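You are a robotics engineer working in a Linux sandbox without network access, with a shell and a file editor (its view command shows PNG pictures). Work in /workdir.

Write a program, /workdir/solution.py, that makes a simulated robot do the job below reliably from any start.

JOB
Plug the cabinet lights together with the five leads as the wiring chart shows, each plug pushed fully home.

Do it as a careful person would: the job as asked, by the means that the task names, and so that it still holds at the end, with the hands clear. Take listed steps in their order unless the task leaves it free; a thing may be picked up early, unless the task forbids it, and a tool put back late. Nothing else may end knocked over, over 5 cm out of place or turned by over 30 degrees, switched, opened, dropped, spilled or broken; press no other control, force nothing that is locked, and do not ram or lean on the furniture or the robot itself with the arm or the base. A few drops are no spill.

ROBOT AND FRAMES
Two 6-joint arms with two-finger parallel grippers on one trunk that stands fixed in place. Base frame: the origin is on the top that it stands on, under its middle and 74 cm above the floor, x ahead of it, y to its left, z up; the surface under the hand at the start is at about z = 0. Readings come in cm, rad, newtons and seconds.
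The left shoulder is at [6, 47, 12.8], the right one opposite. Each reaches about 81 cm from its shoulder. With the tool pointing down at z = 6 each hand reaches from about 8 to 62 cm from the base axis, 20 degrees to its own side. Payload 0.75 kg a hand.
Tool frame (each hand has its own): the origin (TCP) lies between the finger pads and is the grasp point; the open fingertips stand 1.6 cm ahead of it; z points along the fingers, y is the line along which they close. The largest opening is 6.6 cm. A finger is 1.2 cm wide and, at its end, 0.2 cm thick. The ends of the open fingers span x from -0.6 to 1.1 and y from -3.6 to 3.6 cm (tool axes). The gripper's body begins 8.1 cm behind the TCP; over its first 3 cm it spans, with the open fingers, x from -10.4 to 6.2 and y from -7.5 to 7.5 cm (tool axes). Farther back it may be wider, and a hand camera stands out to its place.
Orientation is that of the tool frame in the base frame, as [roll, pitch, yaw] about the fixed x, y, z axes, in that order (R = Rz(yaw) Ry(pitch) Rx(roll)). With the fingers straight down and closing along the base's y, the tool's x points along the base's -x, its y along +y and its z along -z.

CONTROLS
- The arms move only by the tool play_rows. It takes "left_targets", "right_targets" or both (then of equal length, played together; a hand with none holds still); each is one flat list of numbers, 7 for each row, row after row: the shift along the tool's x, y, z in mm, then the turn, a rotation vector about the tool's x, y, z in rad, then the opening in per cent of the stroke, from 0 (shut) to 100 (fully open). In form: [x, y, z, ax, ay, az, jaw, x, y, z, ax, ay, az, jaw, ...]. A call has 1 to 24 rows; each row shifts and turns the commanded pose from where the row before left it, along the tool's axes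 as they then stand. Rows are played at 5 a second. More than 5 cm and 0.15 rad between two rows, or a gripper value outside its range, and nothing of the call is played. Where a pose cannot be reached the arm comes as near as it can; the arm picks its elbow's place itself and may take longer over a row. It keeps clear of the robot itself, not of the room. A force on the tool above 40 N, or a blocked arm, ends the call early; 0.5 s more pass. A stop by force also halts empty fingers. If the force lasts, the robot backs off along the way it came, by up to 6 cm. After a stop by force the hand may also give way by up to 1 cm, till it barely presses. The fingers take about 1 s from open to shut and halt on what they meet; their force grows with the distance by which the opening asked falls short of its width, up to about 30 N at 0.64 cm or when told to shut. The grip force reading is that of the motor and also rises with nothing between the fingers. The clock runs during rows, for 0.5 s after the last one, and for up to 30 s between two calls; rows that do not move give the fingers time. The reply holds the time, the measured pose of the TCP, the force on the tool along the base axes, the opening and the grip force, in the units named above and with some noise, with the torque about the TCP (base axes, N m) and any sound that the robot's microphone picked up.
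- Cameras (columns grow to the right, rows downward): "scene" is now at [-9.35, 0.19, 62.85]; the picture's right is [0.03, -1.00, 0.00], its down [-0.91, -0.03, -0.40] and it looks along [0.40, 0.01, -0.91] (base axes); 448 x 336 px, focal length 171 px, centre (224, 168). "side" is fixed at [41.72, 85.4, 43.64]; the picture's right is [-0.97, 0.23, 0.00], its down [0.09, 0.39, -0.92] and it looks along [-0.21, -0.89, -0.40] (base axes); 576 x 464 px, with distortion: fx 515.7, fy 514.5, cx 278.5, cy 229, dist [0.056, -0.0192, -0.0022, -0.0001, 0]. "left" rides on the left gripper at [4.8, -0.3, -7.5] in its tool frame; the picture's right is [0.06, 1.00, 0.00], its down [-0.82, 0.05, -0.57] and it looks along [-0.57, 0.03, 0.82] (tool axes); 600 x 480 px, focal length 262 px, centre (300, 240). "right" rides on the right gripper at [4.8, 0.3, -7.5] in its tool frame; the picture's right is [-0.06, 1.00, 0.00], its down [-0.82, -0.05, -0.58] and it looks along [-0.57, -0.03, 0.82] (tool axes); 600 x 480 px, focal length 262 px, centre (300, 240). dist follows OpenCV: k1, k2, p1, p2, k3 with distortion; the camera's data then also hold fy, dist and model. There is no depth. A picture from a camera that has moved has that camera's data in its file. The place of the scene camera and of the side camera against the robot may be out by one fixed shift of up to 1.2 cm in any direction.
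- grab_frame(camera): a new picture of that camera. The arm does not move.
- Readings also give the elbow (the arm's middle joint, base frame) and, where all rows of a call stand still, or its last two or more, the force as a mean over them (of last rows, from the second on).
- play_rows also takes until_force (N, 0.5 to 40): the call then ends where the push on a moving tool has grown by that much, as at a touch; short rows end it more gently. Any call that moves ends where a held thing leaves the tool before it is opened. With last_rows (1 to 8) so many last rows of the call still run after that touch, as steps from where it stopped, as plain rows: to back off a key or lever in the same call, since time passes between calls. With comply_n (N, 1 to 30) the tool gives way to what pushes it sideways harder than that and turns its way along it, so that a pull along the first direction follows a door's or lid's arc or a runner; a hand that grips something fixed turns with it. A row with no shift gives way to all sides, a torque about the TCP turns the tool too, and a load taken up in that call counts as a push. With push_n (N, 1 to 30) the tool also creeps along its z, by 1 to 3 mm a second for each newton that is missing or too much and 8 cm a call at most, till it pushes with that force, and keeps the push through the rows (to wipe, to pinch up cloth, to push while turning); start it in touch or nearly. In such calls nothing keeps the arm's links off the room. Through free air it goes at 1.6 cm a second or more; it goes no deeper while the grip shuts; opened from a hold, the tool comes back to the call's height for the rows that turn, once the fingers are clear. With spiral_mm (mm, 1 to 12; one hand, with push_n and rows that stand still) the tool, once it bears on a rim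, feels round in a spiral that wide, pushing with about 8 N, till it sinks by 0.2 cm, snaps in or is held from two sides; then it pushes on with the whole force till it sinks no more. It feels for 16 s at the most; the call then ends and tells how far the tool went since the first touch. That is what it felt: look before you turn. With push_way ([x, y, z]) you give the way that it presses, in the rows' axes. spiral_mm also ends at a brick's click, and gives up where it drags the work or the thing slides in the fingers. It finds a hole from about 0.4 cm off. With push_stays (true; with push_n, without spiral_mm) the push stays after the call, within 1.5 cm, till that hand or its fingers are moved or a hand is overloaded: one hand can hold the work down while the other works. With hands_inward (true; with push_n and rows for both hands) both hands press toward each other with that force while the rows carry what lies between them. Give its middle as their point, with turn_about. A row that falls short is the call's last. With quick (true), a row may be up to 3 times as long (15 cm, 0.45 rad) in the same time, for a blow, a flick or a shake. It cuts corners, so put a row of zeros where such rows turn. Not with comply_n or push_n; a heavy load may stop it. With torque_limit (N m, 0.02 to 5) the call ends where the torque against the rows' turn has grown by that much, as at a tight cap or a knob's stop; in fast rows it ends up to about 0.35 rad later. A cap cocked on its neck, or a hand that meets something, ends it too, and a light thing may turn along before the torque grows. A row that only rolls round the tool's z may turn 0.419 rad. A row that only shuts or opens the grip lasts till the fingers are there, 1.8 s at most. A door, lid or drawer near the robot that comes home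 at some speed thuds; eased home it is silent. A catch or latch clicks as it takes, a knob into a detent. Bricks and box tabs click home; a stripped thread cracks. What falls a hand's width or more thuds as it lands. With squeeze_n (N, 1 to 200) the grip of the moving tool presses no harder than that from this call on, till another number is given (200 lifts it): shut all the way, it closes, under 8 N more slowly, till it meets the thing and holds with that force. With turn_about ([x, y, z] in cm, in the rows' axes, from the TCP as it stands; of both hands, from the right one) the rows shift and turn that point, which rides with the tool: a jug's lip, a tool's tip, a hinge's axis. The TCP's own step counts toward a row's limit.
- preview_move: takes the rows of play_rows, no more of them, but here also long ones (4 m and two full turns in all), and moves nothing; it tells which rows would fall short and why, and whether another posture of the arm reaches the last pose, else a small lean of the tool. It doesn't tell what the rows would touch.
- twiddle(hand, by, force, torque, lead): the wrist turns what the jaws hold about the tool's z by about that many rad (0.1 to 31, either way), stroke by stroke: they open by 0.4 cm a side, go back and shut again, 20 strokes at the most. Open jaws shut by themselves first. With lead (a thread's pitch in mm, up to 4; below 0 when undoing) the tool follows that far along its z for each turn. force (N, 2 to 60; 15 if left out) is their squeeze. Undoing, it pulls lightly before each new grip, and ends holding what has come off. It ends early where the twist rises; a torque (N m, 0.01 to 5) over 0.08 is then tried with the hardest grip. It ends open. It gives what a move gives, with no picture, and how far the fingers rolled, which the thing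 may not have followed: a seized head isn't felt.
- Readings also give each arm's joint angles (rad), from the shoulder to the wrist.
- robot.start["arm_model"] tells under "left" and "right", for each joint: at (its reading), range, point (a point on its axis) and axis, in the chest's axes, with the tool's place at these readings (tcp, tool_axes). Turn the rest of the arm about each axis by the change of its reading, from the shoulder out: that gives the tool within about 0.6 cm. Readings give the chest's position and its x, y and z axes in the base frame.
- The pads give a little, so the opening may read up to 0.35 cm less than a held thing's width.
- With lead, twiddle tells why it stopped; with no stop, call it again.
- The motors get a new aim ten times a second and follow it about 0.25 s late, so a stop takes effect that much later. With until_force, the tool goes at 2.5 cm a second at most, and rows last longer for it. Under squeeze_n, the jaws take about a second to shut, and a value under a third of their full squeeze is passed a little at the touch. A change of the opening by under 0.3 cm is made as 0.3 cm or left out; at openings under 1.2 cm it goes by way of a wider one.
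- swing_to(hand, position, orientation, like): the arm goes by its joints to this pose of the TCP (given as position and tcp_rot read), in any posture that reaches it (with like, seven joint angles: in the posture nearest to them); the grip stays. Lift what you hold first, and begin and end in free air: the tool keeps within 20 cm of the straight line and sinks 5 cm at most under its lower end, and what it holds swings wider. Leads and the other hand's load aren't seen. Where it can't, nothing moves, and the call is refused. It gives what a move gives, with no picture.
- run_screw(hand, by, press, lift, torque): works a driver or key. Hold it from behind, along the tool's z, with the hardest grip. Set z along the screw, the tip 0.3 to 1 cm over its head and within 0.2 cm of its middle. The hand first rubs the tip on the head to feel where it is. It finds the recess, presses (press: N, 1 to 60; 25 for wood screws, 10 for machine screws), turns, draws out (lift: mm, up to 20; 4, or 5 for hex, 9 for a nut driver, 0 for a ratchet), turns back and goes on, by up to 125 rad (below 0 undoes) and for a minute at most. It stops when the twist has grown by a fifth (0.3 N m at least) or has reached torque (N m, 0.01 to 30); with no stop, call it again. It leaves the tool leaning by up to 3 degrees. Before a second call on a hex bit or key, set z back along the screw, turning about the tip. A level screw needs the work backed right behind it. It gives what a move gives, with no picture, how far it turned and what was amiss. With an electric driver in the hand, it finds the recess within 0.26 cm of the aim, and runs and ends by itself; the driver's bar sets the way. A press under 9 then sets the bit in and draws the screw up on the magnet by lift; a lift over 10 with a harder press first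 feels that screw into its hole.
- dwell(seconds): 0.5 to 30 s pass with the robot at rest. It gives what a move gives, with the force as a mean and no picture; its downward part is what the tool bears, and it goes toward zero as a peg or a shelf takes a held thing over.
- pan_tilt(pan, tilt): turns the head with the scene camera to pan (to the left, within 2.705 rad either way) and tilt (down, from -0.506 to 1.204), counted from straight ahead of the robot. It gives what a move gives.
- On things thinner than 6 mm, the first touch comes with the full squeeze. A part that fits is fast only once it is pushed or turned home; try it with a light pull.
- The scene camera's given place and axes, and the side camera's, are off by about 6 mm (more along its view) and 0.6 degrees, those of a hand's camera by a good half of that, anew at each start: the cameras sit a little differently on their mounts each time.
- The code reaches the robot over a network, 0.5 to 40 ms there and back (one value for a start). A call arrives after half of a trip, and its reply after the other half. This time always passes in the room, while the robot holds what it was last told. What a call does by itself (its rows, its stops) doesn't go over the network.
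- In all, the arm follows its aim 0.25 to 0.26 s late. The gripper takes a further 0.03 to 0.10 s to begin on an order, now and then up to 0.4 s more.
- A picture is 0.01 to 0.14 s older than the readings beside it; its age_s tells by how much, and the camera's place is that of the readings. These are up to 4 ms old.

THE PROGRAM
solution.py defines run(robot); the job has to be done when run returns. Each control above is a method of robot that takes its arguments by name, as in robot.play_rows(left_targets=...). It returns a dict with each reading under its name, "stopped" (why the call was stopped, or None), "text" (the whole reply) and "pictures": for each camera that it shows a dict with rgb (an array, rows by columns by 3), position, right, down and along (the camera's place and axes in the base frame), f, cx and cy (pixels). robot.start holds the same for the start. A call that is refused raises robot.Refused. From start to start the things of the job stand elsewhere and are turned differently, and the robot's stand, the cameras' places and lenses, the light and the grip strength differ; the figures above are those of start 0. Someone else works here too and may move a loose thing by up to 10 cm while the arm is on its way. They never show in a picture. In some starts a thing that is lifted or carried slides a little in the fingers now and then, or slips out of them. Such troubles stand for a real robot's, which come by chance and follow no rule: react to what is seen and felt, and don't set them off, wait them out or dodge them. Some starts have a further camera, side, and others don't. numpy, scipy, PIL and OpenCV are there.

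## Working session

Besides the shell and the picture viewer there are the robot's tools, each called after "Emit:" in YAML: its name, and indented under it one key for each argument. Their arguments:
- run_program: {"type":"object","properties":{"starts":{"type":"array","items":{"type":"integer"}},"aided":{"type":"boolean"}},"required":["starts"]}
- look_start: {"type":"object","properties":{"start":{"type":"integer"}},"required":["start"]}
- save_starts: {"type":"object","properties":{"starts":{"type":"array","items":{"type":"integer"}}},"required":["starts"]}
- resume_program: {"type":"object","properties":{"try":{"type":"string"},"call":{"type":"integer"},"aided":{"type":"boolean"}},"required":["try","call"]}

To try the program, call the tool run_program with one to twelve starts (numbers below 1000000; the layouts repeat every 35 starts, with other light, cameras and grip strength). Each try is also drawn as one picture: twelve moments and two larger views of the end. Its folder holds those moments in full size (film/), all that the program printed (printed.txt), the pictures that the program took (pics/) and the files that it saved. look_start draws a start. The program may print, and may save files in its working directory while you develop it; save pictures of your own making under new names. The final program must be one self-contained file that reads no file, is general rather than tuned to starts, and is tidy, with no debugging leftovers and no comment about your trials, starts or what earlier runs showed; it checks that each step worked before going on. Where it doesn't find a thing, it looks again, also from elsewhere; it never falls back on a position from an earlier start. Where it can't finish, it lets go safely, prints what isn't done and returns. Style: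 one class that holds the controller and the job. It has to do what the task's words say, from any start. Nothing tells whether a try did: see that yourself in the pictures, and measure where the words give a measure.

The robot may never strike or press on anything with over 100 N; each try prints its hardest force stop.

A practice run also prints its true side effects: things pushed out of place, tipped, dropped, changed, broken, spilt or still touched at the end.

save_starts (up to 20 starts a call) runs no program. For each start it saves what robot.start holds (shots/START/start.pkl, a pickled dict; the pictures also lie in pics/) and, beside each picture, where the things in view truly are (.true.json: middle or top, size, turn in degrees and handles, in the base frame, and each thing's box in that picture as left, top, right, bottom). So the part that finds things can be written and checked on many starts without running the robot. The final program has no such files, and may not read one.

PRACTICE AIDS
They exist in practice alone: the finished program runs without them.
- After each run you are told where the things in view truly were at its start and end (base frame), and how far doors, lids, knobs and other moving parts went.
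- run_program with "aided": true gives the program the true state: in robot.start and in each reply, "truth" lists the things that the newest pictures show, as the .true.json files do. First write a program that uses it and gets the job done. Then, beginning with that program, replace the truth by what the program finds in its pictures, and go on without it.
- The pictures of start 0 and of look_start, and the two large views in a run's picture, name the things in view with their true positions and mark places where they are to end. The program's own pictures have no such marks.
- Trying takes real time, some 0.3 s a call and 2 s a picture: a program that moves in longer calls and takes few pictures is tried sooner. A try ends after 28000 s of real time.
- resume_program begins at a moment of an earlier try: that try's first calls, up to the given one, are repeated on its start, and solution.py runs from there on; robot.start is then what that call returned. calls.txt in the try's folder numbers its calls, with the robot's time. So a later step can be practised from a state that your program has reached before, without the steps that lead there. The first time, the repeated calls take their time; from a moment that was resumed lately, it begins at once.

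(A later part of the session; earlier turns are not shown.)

```bash
cd /workdir && ls -la src tools && wc -l src/*
```

```text
src:
total 116
drwxr-xr-x 2 agent agent  4096 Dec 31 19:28 .
drwxr-xr-x 9 agent agent  4096 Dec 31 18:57 ..
-rw-r--r-- 1 agent agent  4404 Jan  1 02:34 10_head.py
-rw-r--r-- 1 agent agent 11608 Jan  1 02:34 20_motion.py
-rw-r--r-- 1 agent agent 10563 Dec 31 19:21 30_calib.py
-rw-r--r-- 1 agent agent  5422 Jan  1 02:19 35_maps.py
-rw-r--r-- 1 agent agent  4334 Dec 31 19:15 40_rail.py
-rw-r--r-- 1 agent agent 10352 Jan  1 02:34 50_leads.py
-rw-r--r-- 1 agent agent  5410 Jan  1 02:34 55_plug.py
-rw-r--r-- 1 agent agent 12457 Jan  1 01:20 60_hands.py
-rw-r--r-- 1 agent agent 12564 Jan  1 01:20 70_plan.py
-rw-r--r-- 1 agent agent  5476 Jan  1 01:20 80_job.py

tools:
total 140
drwxr-xr-x 2 agent agent 4096 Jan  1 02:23 .
drwxr-xr-x 9 agent agent 4096 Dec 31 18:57 ..
-rw-r--r-- 1 agent agent 2092 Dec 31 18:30 base0.py
-rw-r--r-- 1 agent agent 2717 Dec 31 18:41 base1.py
-rw-r--r-- 1 agent agent  403 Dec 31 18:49 build.py
-rw-r--r-- 1 agent agent 1083 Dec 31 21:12 calls.py
-rw-r--r-- 1 agent agent 2331 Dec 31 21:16 clasps.py
-rw-r--r-- 1 agent agent  367 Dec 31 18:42 crop.py
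-rw-r--r-- 1 agent agent  955 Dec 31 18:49 devwrap.py
-rw-r--r-- 1 agent agent  760 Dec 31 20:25 exp1.py
-rw-r--r-- 1 agent agent 1571 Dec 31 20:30 exp2.py
-rw-r--r-- 1 agent agent 1039 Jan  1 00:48 exp3.py
-rw-r--r-- 1 agent agent  523 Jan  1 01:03 exp4.py
-rw-r--r-- 1 agent agent 2477 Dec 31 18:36 fit1.py
-rw-r--r-- 1 agent agent 1164 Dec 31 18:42 fit2.py
-rw-r--r-- 1 agent agent  605 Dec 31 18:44 fit3.py
-rw-r--r-- 1 agent agent  801 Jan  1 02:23 ins.py
-rw-r--r-- 1 agent agent  610 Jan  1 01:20 job.py
-rw-r--r-- 1 agent agent 1222 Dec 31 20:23 joints.py
-rw-r--r-- 1 agent agent 1885 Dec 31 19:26 lib.py
-rw-r--r-- 1 agent agent  845 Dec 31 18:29 mont.py
-rw-r--r-- 1 agent agent  802 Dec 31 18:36 ortho.py
-rw-r--r-- 1 agent agent 1552 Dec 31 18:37 ortho2.py
-rw-r--r-- 1 agent agent 1164 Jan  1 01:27 plans.py
-rw-r--r-- 1 agent agent 2438 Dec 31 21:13 presses.py
-rw-r--r-- 1 agent agent    0 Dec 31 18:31 quiet.txt
-rw-r--r-- 1 agent agent 2488 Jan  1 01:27 rep.py
-rw-r--r-- 1 agent agent 6547 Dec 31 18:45 res7.py
-rw-r--r-- 1 agent agent 1939 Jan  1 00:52 resume.py
-rw-r--r-- 1 agent agent 1107 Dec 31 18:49 scan.py
-rw-r--r-- 1 agent agent 1558 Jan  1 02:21 score.py
-rw-r--r-- 1 agent agent 1633 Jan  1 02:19 see.py
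-rw-r--r-- 1 agent agent 5401 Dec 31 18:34 sfm.py
-rw-r--r-- 1 agent agent 1474 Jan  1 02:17 surveys.py
   76 src/10_head.py
  233 src/20_motion.py
  170 src/30_calib.py
   90 src/35_maps.py
   70 src/40_rail.py
  163 src/50_leads.py
   83 src/55_plug.py
  226 src/60_hands.py
  190 src/70_plan.py
  106 src/80_job.py
 1407 total
```

```bash
cd /workdir && cat src/10_head.py src/20_motion.py
```

```text
"""Plugs the cabinet lights together with the five leads, as the wiring chart shows."""
from collections import Counter
from contextlib import suppress
from itertools import combinations, product
from types import SimpleNamespace as Item

import cv2
import numpy as np
from scipy import ndimage
from scipy.optimize import least_squares
from scipy.spatial.transform import Rotation

HANDS = {"left": 1, "right": -1}
JOINTS = [0, 1, 3, 4, 5, 6]
STROKE = 6.6
FINGERTIP = 1.6
DOWN = np.diag([-1.0, 1.0, -1.0, 1.0])
MARGINS = np.array([0.05, 0.05, 0.51, 0.05, 0.03, 0.05])
# How far a joint's command may lead or trail it before friction lets it move (rad), and its stiffness (N m / rad).
SLACK = np.array([5, 10, 7, 2.3, 1.2, 5]) / 1000
DROOP = np.array([0, -16, -12, 0, 0, 0]) / 1000
STIFFNESS = np.array([79, 170, 183, 61, 160, 12])
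# How far an arm may differ from its readings: six joint offsets and the sag of four joints (rad),
# a shift of its foot and of its tool (cm), and a turn of its tool (rad).
ERROR_SIZES = np.array([0.05] * 6 + [0.015] * 4 + [0.3] * 3 + [0.2] * 3 + [0.01] * 3)
COLOURS = ("white", "yellow", "red")
# The sockets along the rail (cm, to the left), and the pairs of them that the chart joins.
SOCKETS = {"driver OUT": 22.5, "sensor IN": 17, "sensor OUT": 13, "splitter IN": 8, "splitter A": 4,
           "splitter B": 0, "splitter C": -4, "light A": -11, "light B": -19, "light C": -27}
CHART = [("white", "splitter A", "light A"), ("white", "splitter B", "light B"), ("white", "splitter C", "light C"),
         ("yellow", "sensor OUT", "splitter IN"), ("red", "driver OUT", "sensor IN")]
SOCKET_HEIGHT = 3.45
# A plug along its own axis, from the middle of its body (cm), and the cords' lengths between the boots.
BOOT, BODY, PIN, HALF = -2.4, 1.2, 2.2, 0.6
CORDS = {"white": 36.4, "yellow": 21.7, "red": 21.7}
STEP = 0.4
# Ways to lean the hand on a plug (roll, pitch, yaw), with what each costs, and the jaw's opening round a plug.
LEANS = [(0, (0, 0, 0)), (1, (0, 0, 0.2)), (1, (0, 0, -0.2)), (2, (0, -0.25, 0)), (4, (0.2, 0, 0)), (4, (-0.2, 0, 0)),
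         (6, (0.45, 0, 0)), (6, (-0.45, 0, 0)), (6, (0, 0.4, 0)), (6, (0, -0.5, 0))]
OPENING = 2.2
CARRY_HEIGHT = 8.5
# A pin's way into its socket: depths (cm), each with the share of the sideways error that is put right on the way there.
RUN_UP = [(-1.0, 1.0), (-0.6, 0.7), (-0.3, 0.6), (0, 0.6), (0.3, 0.5)]
PUSH_STEP, FULL_PUSH = 2.5, 28
# Where to aim after a miss (cm, sideways and up), and how to turn a plug that sticks in its socket (rad, pitch and yaw).
RETRIES = [(0, 0.18), (0, -0.18), (0.18, 0), (-0.18, 0), (0, 0.35), (0, -0.35)]
WIGGLES = [(0, 0.06), (0, -0.06), (0, 0)]
# What it costs to lift a lead clear, to lay it down elsewhere, to unplug it, and to let a cord hang over a loose plug.
HOIST_COST, SHIFT_COST, UNPLUG_COST, COVER_COST = 2, 9, 14, 8
# The places and headings with which a plug may be laid down.
RESTS = np.array(list(product(range(12, 27, 2), range(-38, 39, 2), np.arange(24) * np.pi / 12)))
SURE = 6
MOVES = 24
# The robot's own parts that stand on the table: place, radius and height.
POSTS = [((0, 0), 4.8, 3), ((6, 47), 10.3, 3), ((6, -47), 10.3, 3), ((-1, 0), 4.5, 70), ((6, 47), 8, 20), ((6, -47), 8, 20)]
# Where the left hand looks from (x, y, z, roll, pitch, yaw in degrees); the right hand mirrors them.
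SURVEY = [(32, 9, 20, 0, 0, 0), (22, 9, 20, 0, 0, 0), (17, 9, 20, 0, 15, 0),
          (17, 29, 20, 0, 15, 0), (22, 31, 20, 0, 0, 0), (32, 31, 20, 0, 0, 0)]
CLOSE_SCAN = [(28, 24, 11, 0, -30, 0), (28, 12, 11, 0, -30, 0), (28, -1, 11, -10, -30, 0), (25, 3, 9, 0, 0, 80),
              (25, 8, 9, 0, 0, -70), (25, 14, 9, 0, 0, 0), (25, 24, 9, 0, 0, 70)]
# The table seen from above, in cells: GRID[row, column] is the place (x, y) of a cell.
CELL = 0.1
GRID = np.stack(np.meshgrid(np.arange(-8, 48, CELL), np.arange(-60, 60, CELL), indexing="ij"), -1)
LEVELS = np.arange(0.25, 6.5, 0.3)


class CabinetWiring:
    def __init__(self, robot):
        self.robot = robot
        self.state = robot.start
        self.arms = {hand: self.new_arm(hand) for hand in HANDS}
        self.stencils = self.plug_stencils()
        self.parts = self.plug_parts()
        self.rail, self.plugged, self.leads = None, set(), []
        self.table, self.unsure, self.snaps, self.setbacks = None, set(), 0, []
        self.misses, self.failures, self.shifted = Counter(), Counter(), Counter()
    # ------------------------------------------------------------------ geometry

    @staticmethod
    def frame(position=(0, 0, 0), turn=None):
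        pose = np.eye(4)
        pose[:3, 3] = position
        if turn is not None:
            turn = np.asarray(turn, float)
            pose[:3, :3] = Rotation.from_rotvec(turn).as_matrix() if turn.ndim == 1 else turn
        return pose

    @staticmethod
    def apply(pose, points):
        return np.asarray(points, float) @ pose[:3, :3].T + pose[:3, 3]

    @staticmethod
    def turn_between(a, b):
        return Rotation.from_matrix(b[:3, :3] @ a[:3, :3].T).as_rotvec()

    @staticmethod
    def way(yaw):
        return np.stack([np.cos(yaw), np.sin(yaw)], -1)

    @staticmethod
    def wrap(angle):
        return (angle + np.pi) % (2 * np.pi) - np.pi

    @staticmethod
    def heading(pose):
        return np.arctan2(pose[1, 0], pose[0, 0])

    def posed(self, stance):
        """The pose for a stance, which is x, y, z, roll, pitch and yaw."""
        return self.frame(stance[:3], Rotation.from_euler("xyz", stance[3:6]).as_matrix())

    @staticmethod
    def stance(pose):
        return np.r_[pose[:3, 3], Rotation.from_matrix(pose[:3, :3]).as_euler("xyz")]

    def tool_pose(self, x, y, z, roll=0.0, pitch=0.0, yaw=0.0):
        """The tool pointing down with its camera facing along yaw, then pitched and rolled."""
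        return self.posed([x, y, z, roll, pitch, yaw]) @ DOWN

    # ------------------------------------------------------------------ the arms

    def new_arm(self, hand):
        start = self.robot.start
        model = start["arm_model"][hand]
        chest = self.frame(start["chest position"], np.array(start["chest axes"]).T)
        axes = np.array(model["axis"])[JOINTS] @ chest[:3, :3].T
        tool = Rotation.from_matrix(np.array(model["tool_axes"]).T).as_matrix()
        mount = np.linalg.inv(self.read_pose(hand)) @ self.given_pose(start["pictures"][hand])
        return Item(axes=axes / np.linalg.norm(axes, axis=1)[:, None],
                    points=self.apply(chest, np.array(model["point"])[JOINTS]),
                    at=np.array(model["at"])[JOINTS], limits=np.array(model["range"])[JOINTS],
                    tool=chest @ self.frame(model["tcp"], tool), errors=np.zeros(len(ERROR_SIZES)),
                    given_mount=mount, mount=mount.copy(), command=None, bias=np.zeros(6), jaw=STROKE, free=None, wood=None)

    def chain(self, hand, q):
        """The tool's pose and the joints' axes and places at the joint angles q."""
        arm = self.arms[hand]
        turns = Rotation.from_rotvec(arm.axes * (q - arm.at)[:, None]).as_matrix()
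        pose, axes, points = np.eye(4), np.empty((6, 3)), np.empty((6, 3))
        for j, turn in enumerate(turns):
            axes[j] = pose[:3, :3] @ arm.axes[j]
            points[j] = pose[:3, :3] @ arm.points[j] + pose[:3, 3]
            pose[:3, 3] += pose[:3, :3] @ (arm.points[j] - turn @ arm.points[j])
            pose[:3, :3] = pose[:3, :3] @ turn
        return pose @ arm.tool, axes, points

    def levers(self, hand, q):
        """How the arm's weight bears on each joint, as a share of a long lever."""
        pose, axes, points = self.chain(hand, q)
        arms = 0.6 * points[4] + 0.4 * pose[:3, 3] - points
        return (arms[:, 0] * axes[:, 1] - arms[:, 1] * axes[:, 0]) / 40

    def true_pose(self, hand, q, levers=None):
        """Where the tool truly is when the joints read q."""
        errors = self.arms[hand].errors
        levers = self.levers(hand, q) if levers is None else levers
        pose = self.chain(hand, q + errors[:6] + np.r_[0, errors[6:10], 0] * levers)[0]
        pose[:3, 3] += errors[10:13]
        return pose @ self.frame(errors[13:16], errors[16:19])

    def jacobian(self, hand, q, point):
        _, axes, points = self.chain(hand, q)
        return np.r_[np.cross(axes, point - points).T, axes.T]

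    def solve(self, hand, goal, q, truly=True):
        """The joint angles near q at which the tool has that pose, truly or by its readings; None if there are none."""
        q, scale = np.array(q, float), np.repeat([1, 20], 3)
        for _ in range(30):
            pose = self.true_pose(hand, q) if truly else self.chain(hand, q)[0]
            error = scale * np.r_[goal[:3, 3] - pose[:3, 3], self.turn_between(pose, goal)]
            if np.abs(error).max() < 2e-3:
                return q
            jacobian = scale[:, None] * self.jacobian(hand, q, pose[:3, 3])
            step = np.linalg.solve(jacobian.T @ jacobian + 0.05 * np.eye(6), jacobian.T @ error)
            q += step * min(1.0, 0.4 / np.abs(step).max())
        return None

    def bearing(self, hand, place):
        shoulder = self.arms[hand].points[0]
        return np.arctan2(place[1] - shoulder[1], place[0] - shoulder[0])

    def posture(self, hand, goal):
        """The joint angles for a pose that points roughly down, or None if it is out of reach."""
        arm, bearing = self.arms[hand], self.bearing(hand, goal[:3, 3])
        if np.linalg.norm(goal[:3, 3] - 18 * goal[:3, 2] - arm.points[1]) > 68:
            return None
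        roll = self.wrap(bearing - self.heading(goal @ DOWN))
        q = self.solve(hand, goal, [-HANDS[hand] * bearing, 0.3, 1.4, 0, 1.4, -HANDS[hand] * roll])
        if q is None or np.any(q < arm.limits[:, 0] + MARGINS) or np.any(q > arm.limits[:, 1] - MARGINS):
            return None
        return q

    def read_pose(self, hand):
        turn = Rotation.from_euler("xyz", self.state[hand + "_tcp_rot"]).as_matrix()
        return self.frame(self.state[hand + "_position"], turn)

    def joints(self, hand):
        """The joint angles, refined by the finer readings of the tool's pose."""
        coarse = np.array(self.state[hand + "_joint angles"])[JOINTS]
        fine = self.solve(hand, self.read_pose(hand), coarse, truly=False)
        return coarse if fine is None else fine

    def tool(self, hand):
        return self.true_pose(hand, self.joints(hand))

    def anchor(self, hand):
        """Makes the commanded pose known by naming it outright."""
        self.arms[hand].command = self.command(hand, self.joints(hand), 0)
        stance = self.stance(self.chain(hand, self.arms[hand].command)[0]).tolist()
        with suppress(self.robot.Refused):
            self.state = self.robot.swing_to(hand=hand, position=stance[:3], orientation=stance[3:],
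                                             like=list(self.state[hand + "_joint angles"]))

    def play(self, hand, commands, hold=0):
        """Plays commanded joint angles as rows of the allowed size. Tells whether all were played."""
        arm = self.arms[hand]
        jaw = float(np.clip(100 * arm.jaw / STROKE, 0, 100))
        rows = []
        for command in commands:
            step = np.linalg.inv(self.chain(hand, arm.command)[0]) @ self.chain(hand, command)[0]
            turn = Rotation.from_matrix(step[:3, :3]).as_rotvec()
            count = int(max(np.linalg.norm(step[:3, 3]) / 4.5, np.linalg.norm(turn) / 0.145)) + 1
            for k in range(count):
                shift = Rotation.from_rotvec(-turn * k / count).apply(step[:3, 3]) * 10 / count
                rows.append([*shift, *(turn / count), jaw])
            arm.command = command
        rows += [[0, 0, 0, 0, 0, 0, jaw]] * hold
        for first in range(0, len(rows), 24):
            targets = [float(value) for row in rows[first:first + 24] for value in row]
            self.state = self.robot.play_rows(**{hand + "_targets": targets})
            self.snaps += "snap" in self.state["text"]
            if self.state["stopped"]:
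                arm.command = self.joints(hand)
                return False
            if "out of reach" in self.state["text"]:
                self.anchor(hand)
                return False
        return True

    def set_jaw(self, hand, width):
        self.arms[hand].jaw = width
        self.play(hand, [], hold=2)
        return self.state[hand + "_width"]

    def command(self, hand, q, ways):
        """What to command so that the joints, moving these ways (-1 to 1), come to rest at q."""
        return q + DROOP * self.levers(hand, q) + self.arms[hand].bias + SLACK * ways

    def drive(self, hand, postures, hold=1):
        """Takes the joints through these postures, and learns a little of how they stand to their command."""
        last = before = self.joints(hand)
        commands = []
        for q in postures:
            ways = np.clip((q - last) / 0.001, -1, 1)
            commands.append(self.command(hand, q, ways))
            last = q
        if not self.play(hand, commands, hold):
            return False
        moved = (np.abs(ways) == 1) & (np.abs(last - before) > 0.02)
        self.arms[hand].bias += 0.25 * moved * np.clip(last - self.joints(hand), -0.006, 0.006)
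        return True

    def edge_on(self, hand, goal, force=np.zeros(3)):
        """Adds to the command what the joints lack for a pose close by, and what they give under a further push."""
        q = self.joints(hand)
        wanted = self.solve(hand, goal, q)
        give = self.jacobian(hand, q, self.apply(goal, [0, 0, FINGERTIP]))[:3].T @ force / 100 / STIFFNESS
        return wanted is not None and self.play(hand, [self.arms[hand].command + wanted - q + give])

    def relax(self, hand):
        """Takes the strain off the arm."""
        self.play(hand, [self.command(hand, self.joints(hand), 0)], hold=1)

    def tilted(self, hand, pose, sign=1):
        """A pose with the lean away from the shoulder that the tool needs high up, or with that lean taken off."""
        out, height = pose[:2, 3] - self.arms[hand].points[0][:2], pose[2, 3]
        tilt = np.clip(max((np.linalg.norm([*out, height + 5]) - 53) / 20, (height - 34) / 24), 0, 1.1)
        turn = sign * tilt * np.clip((height - 12) / 8, 0, 1) * np.r_[out[1], -out[0], 0] / np.linalg.norm(out)
        return self.frame(pose[:3, 3], Rotation.from_rotvec(turn).as_matrix() @ pose[:3, :3])

    def route(self, hand, start, goal, step):
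        """The postures along a straight way between two poses, the wrist turning within its range."""
        a, b = self.stance(start @ DOWN), self.stance(goal @ DOWN)
        for stance in (a, b):
            stance[5] = self.wrap(stance[5] - self.bearing(hand, stance))
        count = int(max(np.linalg.norm(b[:3] - a[:3]) / step, np.abs(b[3:] - a[3:]).max() / min(0.13, 0.1 * step))) + 1
        postures = []
        for stance in np.linspace(a, b, count + 1)[1:]:
            stance[5] += self.bearing(hand, stance)
            postures.append(self.posture(hand, self.tilted(hand, self.tool_pose(*stance))))
        return [q for q in postures if q is not None] if postures[-1] is not None else []

    def glide(self, hand, *goals, step=3.0, rows=99):
        """Moves along straight lines through these poses, and stops if the tool is held back after so many rows.

        Tells whether the tool got to the last pose."""
        postures = []
        for start, goal in zip((self.tilted(hand, self.tool(hand), -1), *goals), goals):
            route = self.route(hand, start, goal, step)
            if not route:
                return False
            postures += route
        for first in range(0, len(postures), rows):
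            stretch = postures[first:first + rows]
            if not self.drive(hand, stretch, hold=first + rows >= len(postures)):
                return False
            if np.linalg.norm((self.tool(hand) - self.true_pose(hand, stretch[-1]))[:3, 3]) > 1.5:
                return False
        return True
```

```bash
cd /workdir && cat src/30_calib.py src/35_maps.py src/40_rail.py
```

```text
    # ------------------------------------------------------------------ pictures and self-calibration

    def given_pose(self, picture):
        axes = np.array([picture["right"], picture["down"], picture["along"]], float).T
        return self.frame(picture["position"], Rotation.from_matrix(axes).as_matrix())

    def new_view(self, hand, picture):
        read = self.given_pose(picture) @ np.linalg.inv(self.arms[hand].given_mount)
        q = self.solve(hand, read, self.joints(hand), truly=False)
        q = self.joints(hand) if q is None else q
        view = Item(hand=hand, q=q, levers=self.levers(hand, q), rgb=np.asarray(picture["rgb"], np.uint8),
                    f=picture["f"], centre=np.array([picture["cx"], picture["cy"]]) - 0.5,
                    width=self.state[hand + "_width"])
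        self.place(view)
        return view

    def place(self, view):
        view.tool = self.true_pose(view.hand, view.q, view.levers)
        view.camera = view.tool @ self.arms[view.hand].mount

    def look(self, hand):
        return self.new_view(hand, self.robot.grab_frame(camera=hand)["pictures"][hand])

    @staticmethod
    def project(view, points):
        local = (np.asarray(points, float) - view.camera[:3, 3]) @ view.camera[:3, :3]
        return view.centre + view.f * local[..., :2] / np.maximum(local[..., 2:], 0.1)

    @staticmethod
    def sight(view, pixels):
        """The lines of sight through pixels, in the camera's axes."""
        flat = (np.asarray(pixels, float) - view.centre) / view.f
        return np.concatenate([flat, np.ones(flat.shape[:-1] + (1,))], -1)

    def on_level(self, view, pixels, height):
        rays = self.sight(view, pixels) @ view.camera[:3, :3].T
        return view.camera[:3, 3] + rays * (height - view.camera[2, 3]) / np.minimum(rays[..., 2:], -1e-3)

    def find_fingers(self, hand, views):
        """Finds what the open fingers hide, and from their tips how the camera sits on the hand."""
        arm, view = self.arms[hand], views[0]
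        steady = np.percentile([v.rgb.mean(2) for v in views], 75, axis=0).astype(np.float32)
        on_tool = Item(camera=arm.given_mount, f=view.f, centre=view.centre)
        matrix, sums, levels = np.zeros((3, 3)), np.zeros(3), []
        for side in (-1, 1):
            corners = np.array([[x, side * view.width / 2, FINGERTIP] for x in (0.74, -0.26)])
            u, v = self.project(on_tool, corners).mean(0).astype(int) - 45
            patch = cv2.resize(steady[v:v + 90, u:u + 90], None, fx=4, fy=4)
            levels.append(cv2.threshold(patch.astype(np.uint8), 0, 255, cv2.THRESH_OTSU)[0])
            outlines = cv2.findContours(np.uint8(patch < levels[-1]), cv2.RETR_EXTERNAL, cv2.CHAIN_APPROX_NONE)[0]
            outline = (max(outlines, key=cv2.contourArea)[:, 0] + 0.5) / 4 - 0.5 + [u, v]
            for corner, way in zip(corners, ([-0.5 * side, -1], [-side, 0.1])):
                ray = arm.given_mount[:3, :3] @ self.sight(view, outline[np.argmax(outline @ way)])
                across = np.eye(3) - np.outer(ray, ray) / (ray @ ray)
                matrix += across
                sums += across @ corner
        place = np.linalg.solve(matrix, sums)
        if np.linalg.norm(place - arm.given_mount[:3, 3]) < 1.2:
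            arm.mount[:3, 3] = place
        dark = np.uint8(steady < np.mean(levels))
        labels = cv2.connectedComponents(cv2.morphologyEx(dark, cv2.MORPH_OPEN, np.ones((5, 5))))[1]
        hidden = np.zeros_like(dark)
        for half in np.array_split(np.arange(dark.shape[1]), 2):
            rows, columns = np.nonzero((labels[:, half] > 0) & (np.arange(len(dark)) > 160)[:, None])
            finger = labels[rows, half[columns]]
            mine = finger == np.bincount(finger).argmax()
            cv2.fillConvexPoly(hidden, cv2.convexHull(np.c_[half[columns[mine]], rows[mine]].astype(np.int32)), 1)
        arm.free = cv2.dilate(hidden, np.ones((7, 7))) == 0

    def shared_marks(self, views):
        """Marks that two views share: the views' numbers and the two lines of sight to each."""
        sift, matcher, marks = cv2.SIFT_create(contrastThreshold=0.02), cv2.BFMatcher(), []
        for view in views:
            grey = cv2.GaussianBlur(np.log(view.rgb.mean(2) + 15), (0, 0), 0.6)
            detail = grey - cv2.GaussianBlur(grey, (0, 0), 12)
            stretched = np.uint8(128 + 120 * np.tanh(detail / 0.3))
            points, looks = sift.detectAndCompute(stretched, np.uint8(ndimage.minimum_filter(self.arms[view.hand].free, 9)))
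            marks.append((np.array([p.pt for p in points]).reshape(-1, 2) - 0.25, looks))
        pairs, sights = [], []
        for i, j in combinations(range(len(views)), 2):
            gap = np.linalg.norm(views[i].camera[:3, 3] - views[j].camera[:3, 3])
            if not 3 < gap < 28 or min(len(marks[i][0]), len(marks[j][0])) < 10:
                continue
            found = [(a.queryIdx, a.trainIdx) for a, b in matcher.knnMatch(marks[i][1], marks[j][1], k=2)
                     if a.distance < 0.75 * b.distance]
            found = np.array(found, int).reshape(-1, 2)
            both = np.stack([self.sight(views[k], marks[k][0][f]) for k, f in zip((i, j), found.T)], 1)
            points, miss, _ = self.meet(np.array([[views[i].camera, views[j].camera]]), both)
            both = both[(np.abs(miss) < 0.15) & (points[:, 2] > -8)]
            if len(both) < 10:
                continue
            agree = cv2.findEssentialMat(both[:, 0, :2], both[:, 1, :2], np.eye(3), cv2.RANSAC, 0.999, 0.004)[1]
            if agree is not None and agree.sum() >= 10:
                sights.append(both[agree.ravel() > 0])
                pairs += [(i, j)] * len(sights[-1])
        return np.array(pairs), np.concatenate(sights)

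    @staticmethod
    def meet(cameras, sights):
        """Where pairs of sight lines meet, the angle by which they miss, and the height that a radian makes."""
        rays = (cameras[..., :3, :3] @ sights[..., None])[..., 0]
        rays /= np.linalg.norm(rays, axis=2, keepdims=True)
        base, normal = cameras[:, 1, :3, 3] - cameras[:, 0, :3, 3], np.cross(rays[:, 0], rays[:, 1])
        spread = np.maximum(np.linalg.norm(normal, axis=1), 1e-4)
        depths = np.sum(np.cross(base[:, None], rays[:, ::-1]) * normal[:, None], axis=2) / spread[:, None] ** 2
        points = np.mean(cameras[..., :3, 3] + rays * depths[..., None], axis=1)
        leverage = np.linalg.norm(np.cross(base[:, None], rays), axis=(1, 2))
        miss = np.sum(base * normal, axis=1) / leverage
        return points, miss, np.linalg.norm(depths * rays[:, ::-1, 2], axis=1) / spread

    def shared_grain(self, views):
        """Like shared_marks, for spots of the bare table, followed between the views as seen from above."""
        flats = []
        for view in views:
            grey = self.flatten(view, np.log(view.rgb.mean(2, dtype=np.float32) + 15), 0)
            detail = cv2.GaussianBlur(grey, (0, 0), 1) - cv2.GaussianBlur(grey, (0, 0), 6)
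            bare = (self.tints(view).max(2) < 0.45) & self.arms[view.hand].free & (view.rgb.max(2) > 50)
            bare = (self.flatten(view, np.float32(bare), 0) > 0.99) & (self.coarseness(view) < 0.16)
            flats.append((np.uint8(np.clip(128 + 900 * detail, 0, 255)), ndimage.minimum_filter(bare & (GRID[..., 0] < 28), 25)))
        pairs, sights = [], []
        for i, j in combinations(range(len(views)), 2):
            common = flats[i][1] & flats[j][1]
            if common.sum() < 1000 or np.linalg.norm(views[i].camera[:3, 3] - views[j].camera[:3, 3]) < 4:
                continue
            spots = cv2.goodFeaturesToTrack(flats[i][0], 40, 0.05, 12, mask=np.uint8(common), blockSize=9)
            if spots is None:
                continue
            moved = cv2.calcOpticalFlowPyrLK(flats[i][0], flats[j][0], spots, None, winSize=(19, 19), maxLevel=1)[0]
            for a, b in zip(spots[:, 0], moved[:, 0]):
                if np.linalg.norm(a - b) > 10:
                    continue
                patches = [cv2.getRectSubPix(flats[k][0], (19, 19), tuple(map(float, at))) for k, at in ((i, a), (j, b))]
                if cv2.matchTemplate(*patches, cv2.TM_CCOEFF_NORMED)[0, 0] > 0.8:
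                    pairs.append((i, j))
                    sights.append([self.sight(views[k], self.project(views[k], [*self.from_cells(at), 0]))
                                   for k, at in ((i, a), (j, b))])
        return np.array(pairs, int).reshape(-1, 2), np.array(sights).reshape(-1, 2, 3)

    def fit_errors(self, views, pairs, sights, level, tolerances):
        """Fits the arms' errors so that sight lines meet, those marked as level on the table."""
        def misfits(scaled):
            for arm, errors in zip(self.arms.values(), scaled.reshape(2, -1)):
                arm.errors = errors * ERROR_SIZES
            for view in views:
                self.place(view)
            points, miss, per_radian = self.meet(np.array([view.camera for view in views])[pairs], sights)
            return views[0].f * np.c_[miss, points[:, 2] / per_radian], points

        scaled = np.concatenate([arm.errors / ERROR_SIZES for arm in self.arms.values()])
        for tolerance in tolerances:
            misfit, points = misfits(scaled)
            weights = tolerance / (tolerance ** 2 + misfit ** 2)
            weights[:, 1] *= level & (points[:, 0] < 30) & (np.abs(points[:, 2]) < 3)
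            slopes = np.array([((misfits(scaled + step)[0] - misfit) * weights).ravel() / 1e-4
                               for step in 1e-4 * np.eye(len(scaled))])
            scaled -= np.linalg.solve(slopes @ slopes.T + 4 * np.eye(len(scaled)),
                                      slopes @ (misfit * weights).ravel() + 4 * scaled)
        return np.median(np.abs(misfits(scaled)[0][:, 0]))

    def calibrate(self, views):
        """Learns from the views how the arms differ from their readings. Gives the misfit in pixels."""
        for hand in HANDS:
            own = [view for view in views if view.hand == hand]
            self.find_fingers(hand, own)
            self.find_wood(hand, own)
        pairs, sights = self.shared_marks(views)
        self.fit_errors(views, pairs, sights, np.ones(len(pairs), bool), (20, 10, 5, 3, 2, 1.5, 1, 0.7))
        more_pairs, more_sights = self.shared_grain(views)
        level = np.arange(len(pairs) + len(more_pairs)) >= (len(pairs) if len(more_pairs) > 50 else 0)
        return self.fit_errors(views, np.r_[pairs, more_pairs], np.r_[sights, more_sights], level, (2, 1, 0.7, 0.5, 0.5))
    # ------------------------------------------------------------------ colours and the view from above

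    @staticmethod
    def hues(rgb):
        """Green and blue against red, which shadows leave nearly unchanged."""
        logs = np.log(cv2.GaussianBlur(rgb.astype(np.float32), (0, 0), 0.6) + 4)
        return logs[..., 1:] - logs[..., :1]

    def find_wood(self, hand, views):
        samples = []
        for view in views:
            ground = self.on_level(view, np.indices(view.rgb.shape[1::-1]).T, 0)
            table = (np.abs(ground[..., 0] - 17) < 11) & (np.abs(ground[..., 1]) < 35) & self.arms[hand].free
            samples.append(np.c_[self.hues(view.rgb)[table], view.rgb.max(2)[table]][::20])
        self.arms[hand].wood = np.median(np.concatenate(samples), axis=0)

    def tints(self, view):
        """How far each pixel has each lead's colour rather than the table's, from 0 to 1."""
        wood = np.float32(self.arms[view.hand].wood)
        green, blue = np.moveaxis(self.hues(view.rgb) - wood[:2], -1, 0)
        lit = np.clip((view.rgb.max(2) / wood[2] - 0.3) / 0.12, 0, 1)
        red = np.clip((-green - 0.1) / 0.5, 0, 1)
        yellow = np.clip((green - blue - 0.15) / 0.6, 0, 1) * (1 - red)
        white = np.clip((blue - 0.05) / 0.26, 0, 1)
        return np.stack([white * lit, yellow, red], -1)

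    @staticmethod
    def from_cells(cells):
        """The places of cells that are given as (column, row)."""
        return GRID[0, 0] + CELL * np.asarray(cells)[..., ::-1]

    @staticmethod
    def sample(chart, places):
        """The values of a chart of the table at places (x, y)."""
        cells = (np.asarray(places)[..., :2] - GRID[0, 0]) / CELL
        return ndimage.map_coordinates(chart, cells.reshape(-1, 2).T, order=1).reshape(cells.shape[:-1])

    def flatten(self, view, image, height):
        """An image that goes with the view, as seen from above if all of it lay at that height."""
        cells = np.array([[0, CELL, GRID[0, 0, 0]], [CELL, 0, GRID[0, 0, 1]], [0, 0, height]])
        cells[:, 2] -= view.camera[:3, 3]
        lens = np.array([[view.f, 0, view.centre[0]], [0, view.f, view.centre[1]], [0, 0, 1]])
        return cv2.warpPerspective(image, lens @ view.camera[:3, :3].T @ cells, GRID.shape[1::-1],
                                   flags=cv2.INTER_LINEAR | cv2.WARP_INVERSE_MAP)

    @staticmethod
    def coarseness(view):
        """About how much of the table a pixel covers at each cell; large behind the camera."""
        place, along = view.camera[:3, 3].astype(np.float32), view.camera[:3, 2].astype(np.float32)
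        x, y = np.float32(GRID[:, :1, 0]) - place[0], np.float32(GRID[:1, :, 1]) - place[1]
        depth = x * along[0] + y * along[1] - place[2] * along[2]
        return np.where(depth > 1, (x * x + y * y + place[2] ** 2) / place[2] / view.f, np.float32(9))

    def on_rail(self, view):
        """The pixels of a view that the rail and the plugs in it take up."""
        blocks = [((-0.35, 7), (y, y + 8), (-3.5, 1.9)) for y in range(-32, 32, 8)]
        blocks += [((BOOT - BODY, 0), (SOCKETS[name] - 0.7, SOCKETS[name] + 0.7), (-0.7, 0.7)) for name in self.plugged]
        hidden = np.zeros(view.rgb.shape[:2], np.uint8)
        for block in blocks:
            corners = self.apply(self.rail, list(product(*block)))
            if np.min((corners - view.camera[:3, 3]) @ view.camera[:3, 2]) > 1:
                cv2.fillConvexPoly(hidden, cv2.convexHull(np.int32(np.rint(self.project(view, corners)))), 1)
        return hidden > 0

    def carve(self, views, levels=LEVELS):
        """How far the views agree on each lead's colour, from 0 to 1, by colour, level, row and column."""
        images, floor, unseen = [], 0.1, 1e-5
        for view in views:
            shown = np.pad(self.arms[view.hand].free & ~self.on_rail(view), 1)
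            inside = np.minimum(cv2.distanceTransform(np.uint8(shown), cv2.DIST_L2, 3)[1:-1, 1:-1] / 6, 1)
            rays = self.sight(view, np.indices(view.rgb.shape[1::-1]).T) @ view.camera[:3, :3].T
            weight = np.float32(inside * np.maximum(-rays[..., 2] / np.linalg.norm(rays, axis=2) - 0.45, 0)) ** 2
            # Where another lead shows, this one may lie beneath it.
            tints = np.minimum(self.tints(view) @ np.float32(0.6 * np.eye(3) + 0.4), 1)
            images.append(np.dstack([np.log(floor + (1 - floor) * tints), np.ones_like(weight)]) * weight[..., None])
        x, y = np.moveaxis((GRID - self.rail[:2, 3]) @ self.rail[:2, :2], -1, 0)
        free = (GRID[..., 0] < 43) & (np.abs(GRID[..., 1]) < 54.5) & ((x < 0) | (np.abs(y) > 31))
        for centre, radius, _ in POSTS[:3]:
            free &= np.linalg.norm(GRID - centre, axis=2) > radius
        space = np.empty((3, len(levels), *free.shape), np.float16)
        for k, height in enumerate(levels):
            total = np.moveaxis(sum(self.flatten(view, image, height) for view, image in zip(views, images)), -1, 0)
            space[:, k] = (np.exp((total[:3] - 0.7 * unseen) / (total[3] + unseen)) - floor) / (1 - floor) * free
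        return space

    @staticmethod
    def probe(space, points):
        """The values of one colour's space at points."""
        cells = np.rint((points - [*GRID[0, 0], LEVELS[0]]) / [CELL, CELL, LEVELS[1] - LEVELS[0]]).astype(int)
        return np.float32(space.take(np.ravel_multi_index(cells.T[[2, 0, 1]], space.shape, mode="clip")))
    # ------------------------------------------------------------------ the rail and its sockets

    def patch(self, view, image, origin, across, down, half, step):
        """The image on a square piece of a plane, and the coordinates of its pixels in that plane."""
        flat = np.stack(np.meshgrid(*[np.arange(-half, half + step / 2, step)] * 2), -1)
        pixels = np.float32(self.project(view, origin + flat[..., :1] * across + flat[..., 1:] * down))
        return cv2.remap(image, pixels, None, cv2.INTER_LINEAR), flat

    def socket(self, name):
        """A socket's mouth; its x axis points into the hole."""
        return self.rail @ self.frame([0, SOCKETS[name], 0])

    def see_hole(self, view, mouth, reach=0.6, free=None):
        """The middle of the dark hole near a socket's mouth as this view shows it, or None."""
        step, axes = 0.04, (mouth[:3, 3], mouth[:3, 1], mouth[:3, 2], reach + 0.6)
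        grey, flat = self.patch(view, view.rgb.mean(2, dtype=np.float32) + 5, *axes, step)
        shown = self.patch(view, np.float32(self.arms[view.hand].free if free is None else free), *axes, step)[0] > 0.99
        radius = np.linalg.norm(np.indices((29, 29)) - 14, axis=0) * step
        disc, ring = np.float32(radius < 0.27), np.float32((radius > 0.42) & (radius < 0.57))
        logs = np.log(np.maximum(grey, 5))
        contrast = cv2.filter2D(logs, -1, ring / ring.sum() - disc / disc.sum())
        contrast[(np.abs(flat).max(2) > reach) | (cv2.filter2D(np.float32(~shown), -1, disc + ring) > 0.5)] = 0
        best = np.unravel_index(contrast.argmax(), contrast.shape)
        if contrast[best] < 0.3:
            return None
        distance = np.linalg.norm(flat - flat[best], axis=2)
        around = np.median(grey[(distance > 0.42) & (distance < 0.57)])
        dark = np.clip((0.85 * around - grey) / (0.3 * around), 0, 1) * (distance < 0.55)
        if not 0.2 < dark.sum() * step ** 2 < 0.65:
            return None
        return self.apply(mouth, [0, *np.tensordot(dark, flat) / dark.sum()])

    def find_rail(self, views):
        """Finds the row of ten holes: first by a vote of all views, then by a fit to each hole seen."""
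        votes, counts = np.zeros(GRID.shape[:2], np.float32), np.full(GRID.shape[:2], 0.5, np.float32)
        for view in views:
            grey = self.flatten(view, view.rgb.mean(2, dtype=np.float32) + 5, SOCKET_HEIGHT)
            dark = 1 - (grey + 1) / (cv2.morphologyEx(grey, cv2.MORPH_CLOSE, np.ones((1, 11))) + 1)
            shown = self.flatten(view, np.float32(self.arms[view.hand].free), SOCKET_HEIGHT) > 0.99
            shown &= GRID[..., 0] - view.camera[0, 3] > 0.3 * view.camera[2, 3]
            shown = ndimage.minimum_filter(shown & (self.coarseness(view) < 0.2), (1, 11))
            votes += np.minimum(dark, 0.5) * shown
            counts += shown
        votes = cv2.GaussianBlur(votes / counts, (0, 0), 1.5)
        along, best = np.array(list(SOCKETS.values())), 0
        for yaw in np.arange(-0.25, 0.25, 0.008):
            total = sum(np.roll(votes, np.rint([y * np.sin(yaw) / CELL, -y * np.cos(yaw) / CELL]).astype(int), (0, 1))
                        for y in along) * (GRID[..., 0] > 24)
            if total.max() > best:
                best, place = total.max(), np.r_[GRID.reshape(-1, 2)[total.argmax()], SOCKET_HEIGHT, yaw]
        for _ in range(2):
            self.rail = self.frame(place[:3], [0, 0, place[3]])
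            seen = []
            for view in views:
                for name in SOCKETS:
                    ray = np.linalg.inv(self.socket(name))[:3] @ view.camera[:, 3]
                    if np.linalg.norm(ray) < min(28, -ray[0] / 0.35):
                        hole = self.see_hole(view, self.socket(name))
                        if hole is not None:
                            seen.append((view, name, self.project(view, hole)))
            if len({name for _, name, _ in seen}) < 8:
                return False

            def misfits(place):
                self.rail = self.frame(place[:3], [0, 0, place[3]])
                return np.concatenate([self.project(view, self.socket(name)[:3, 3]) - pixel for view, name, pixel in seen])

            place = least_squares(misfits, place, loss="soft_l1").x
        self.seen = seen
        return np.median(np.abs(misfits(place))) < 1.5
```

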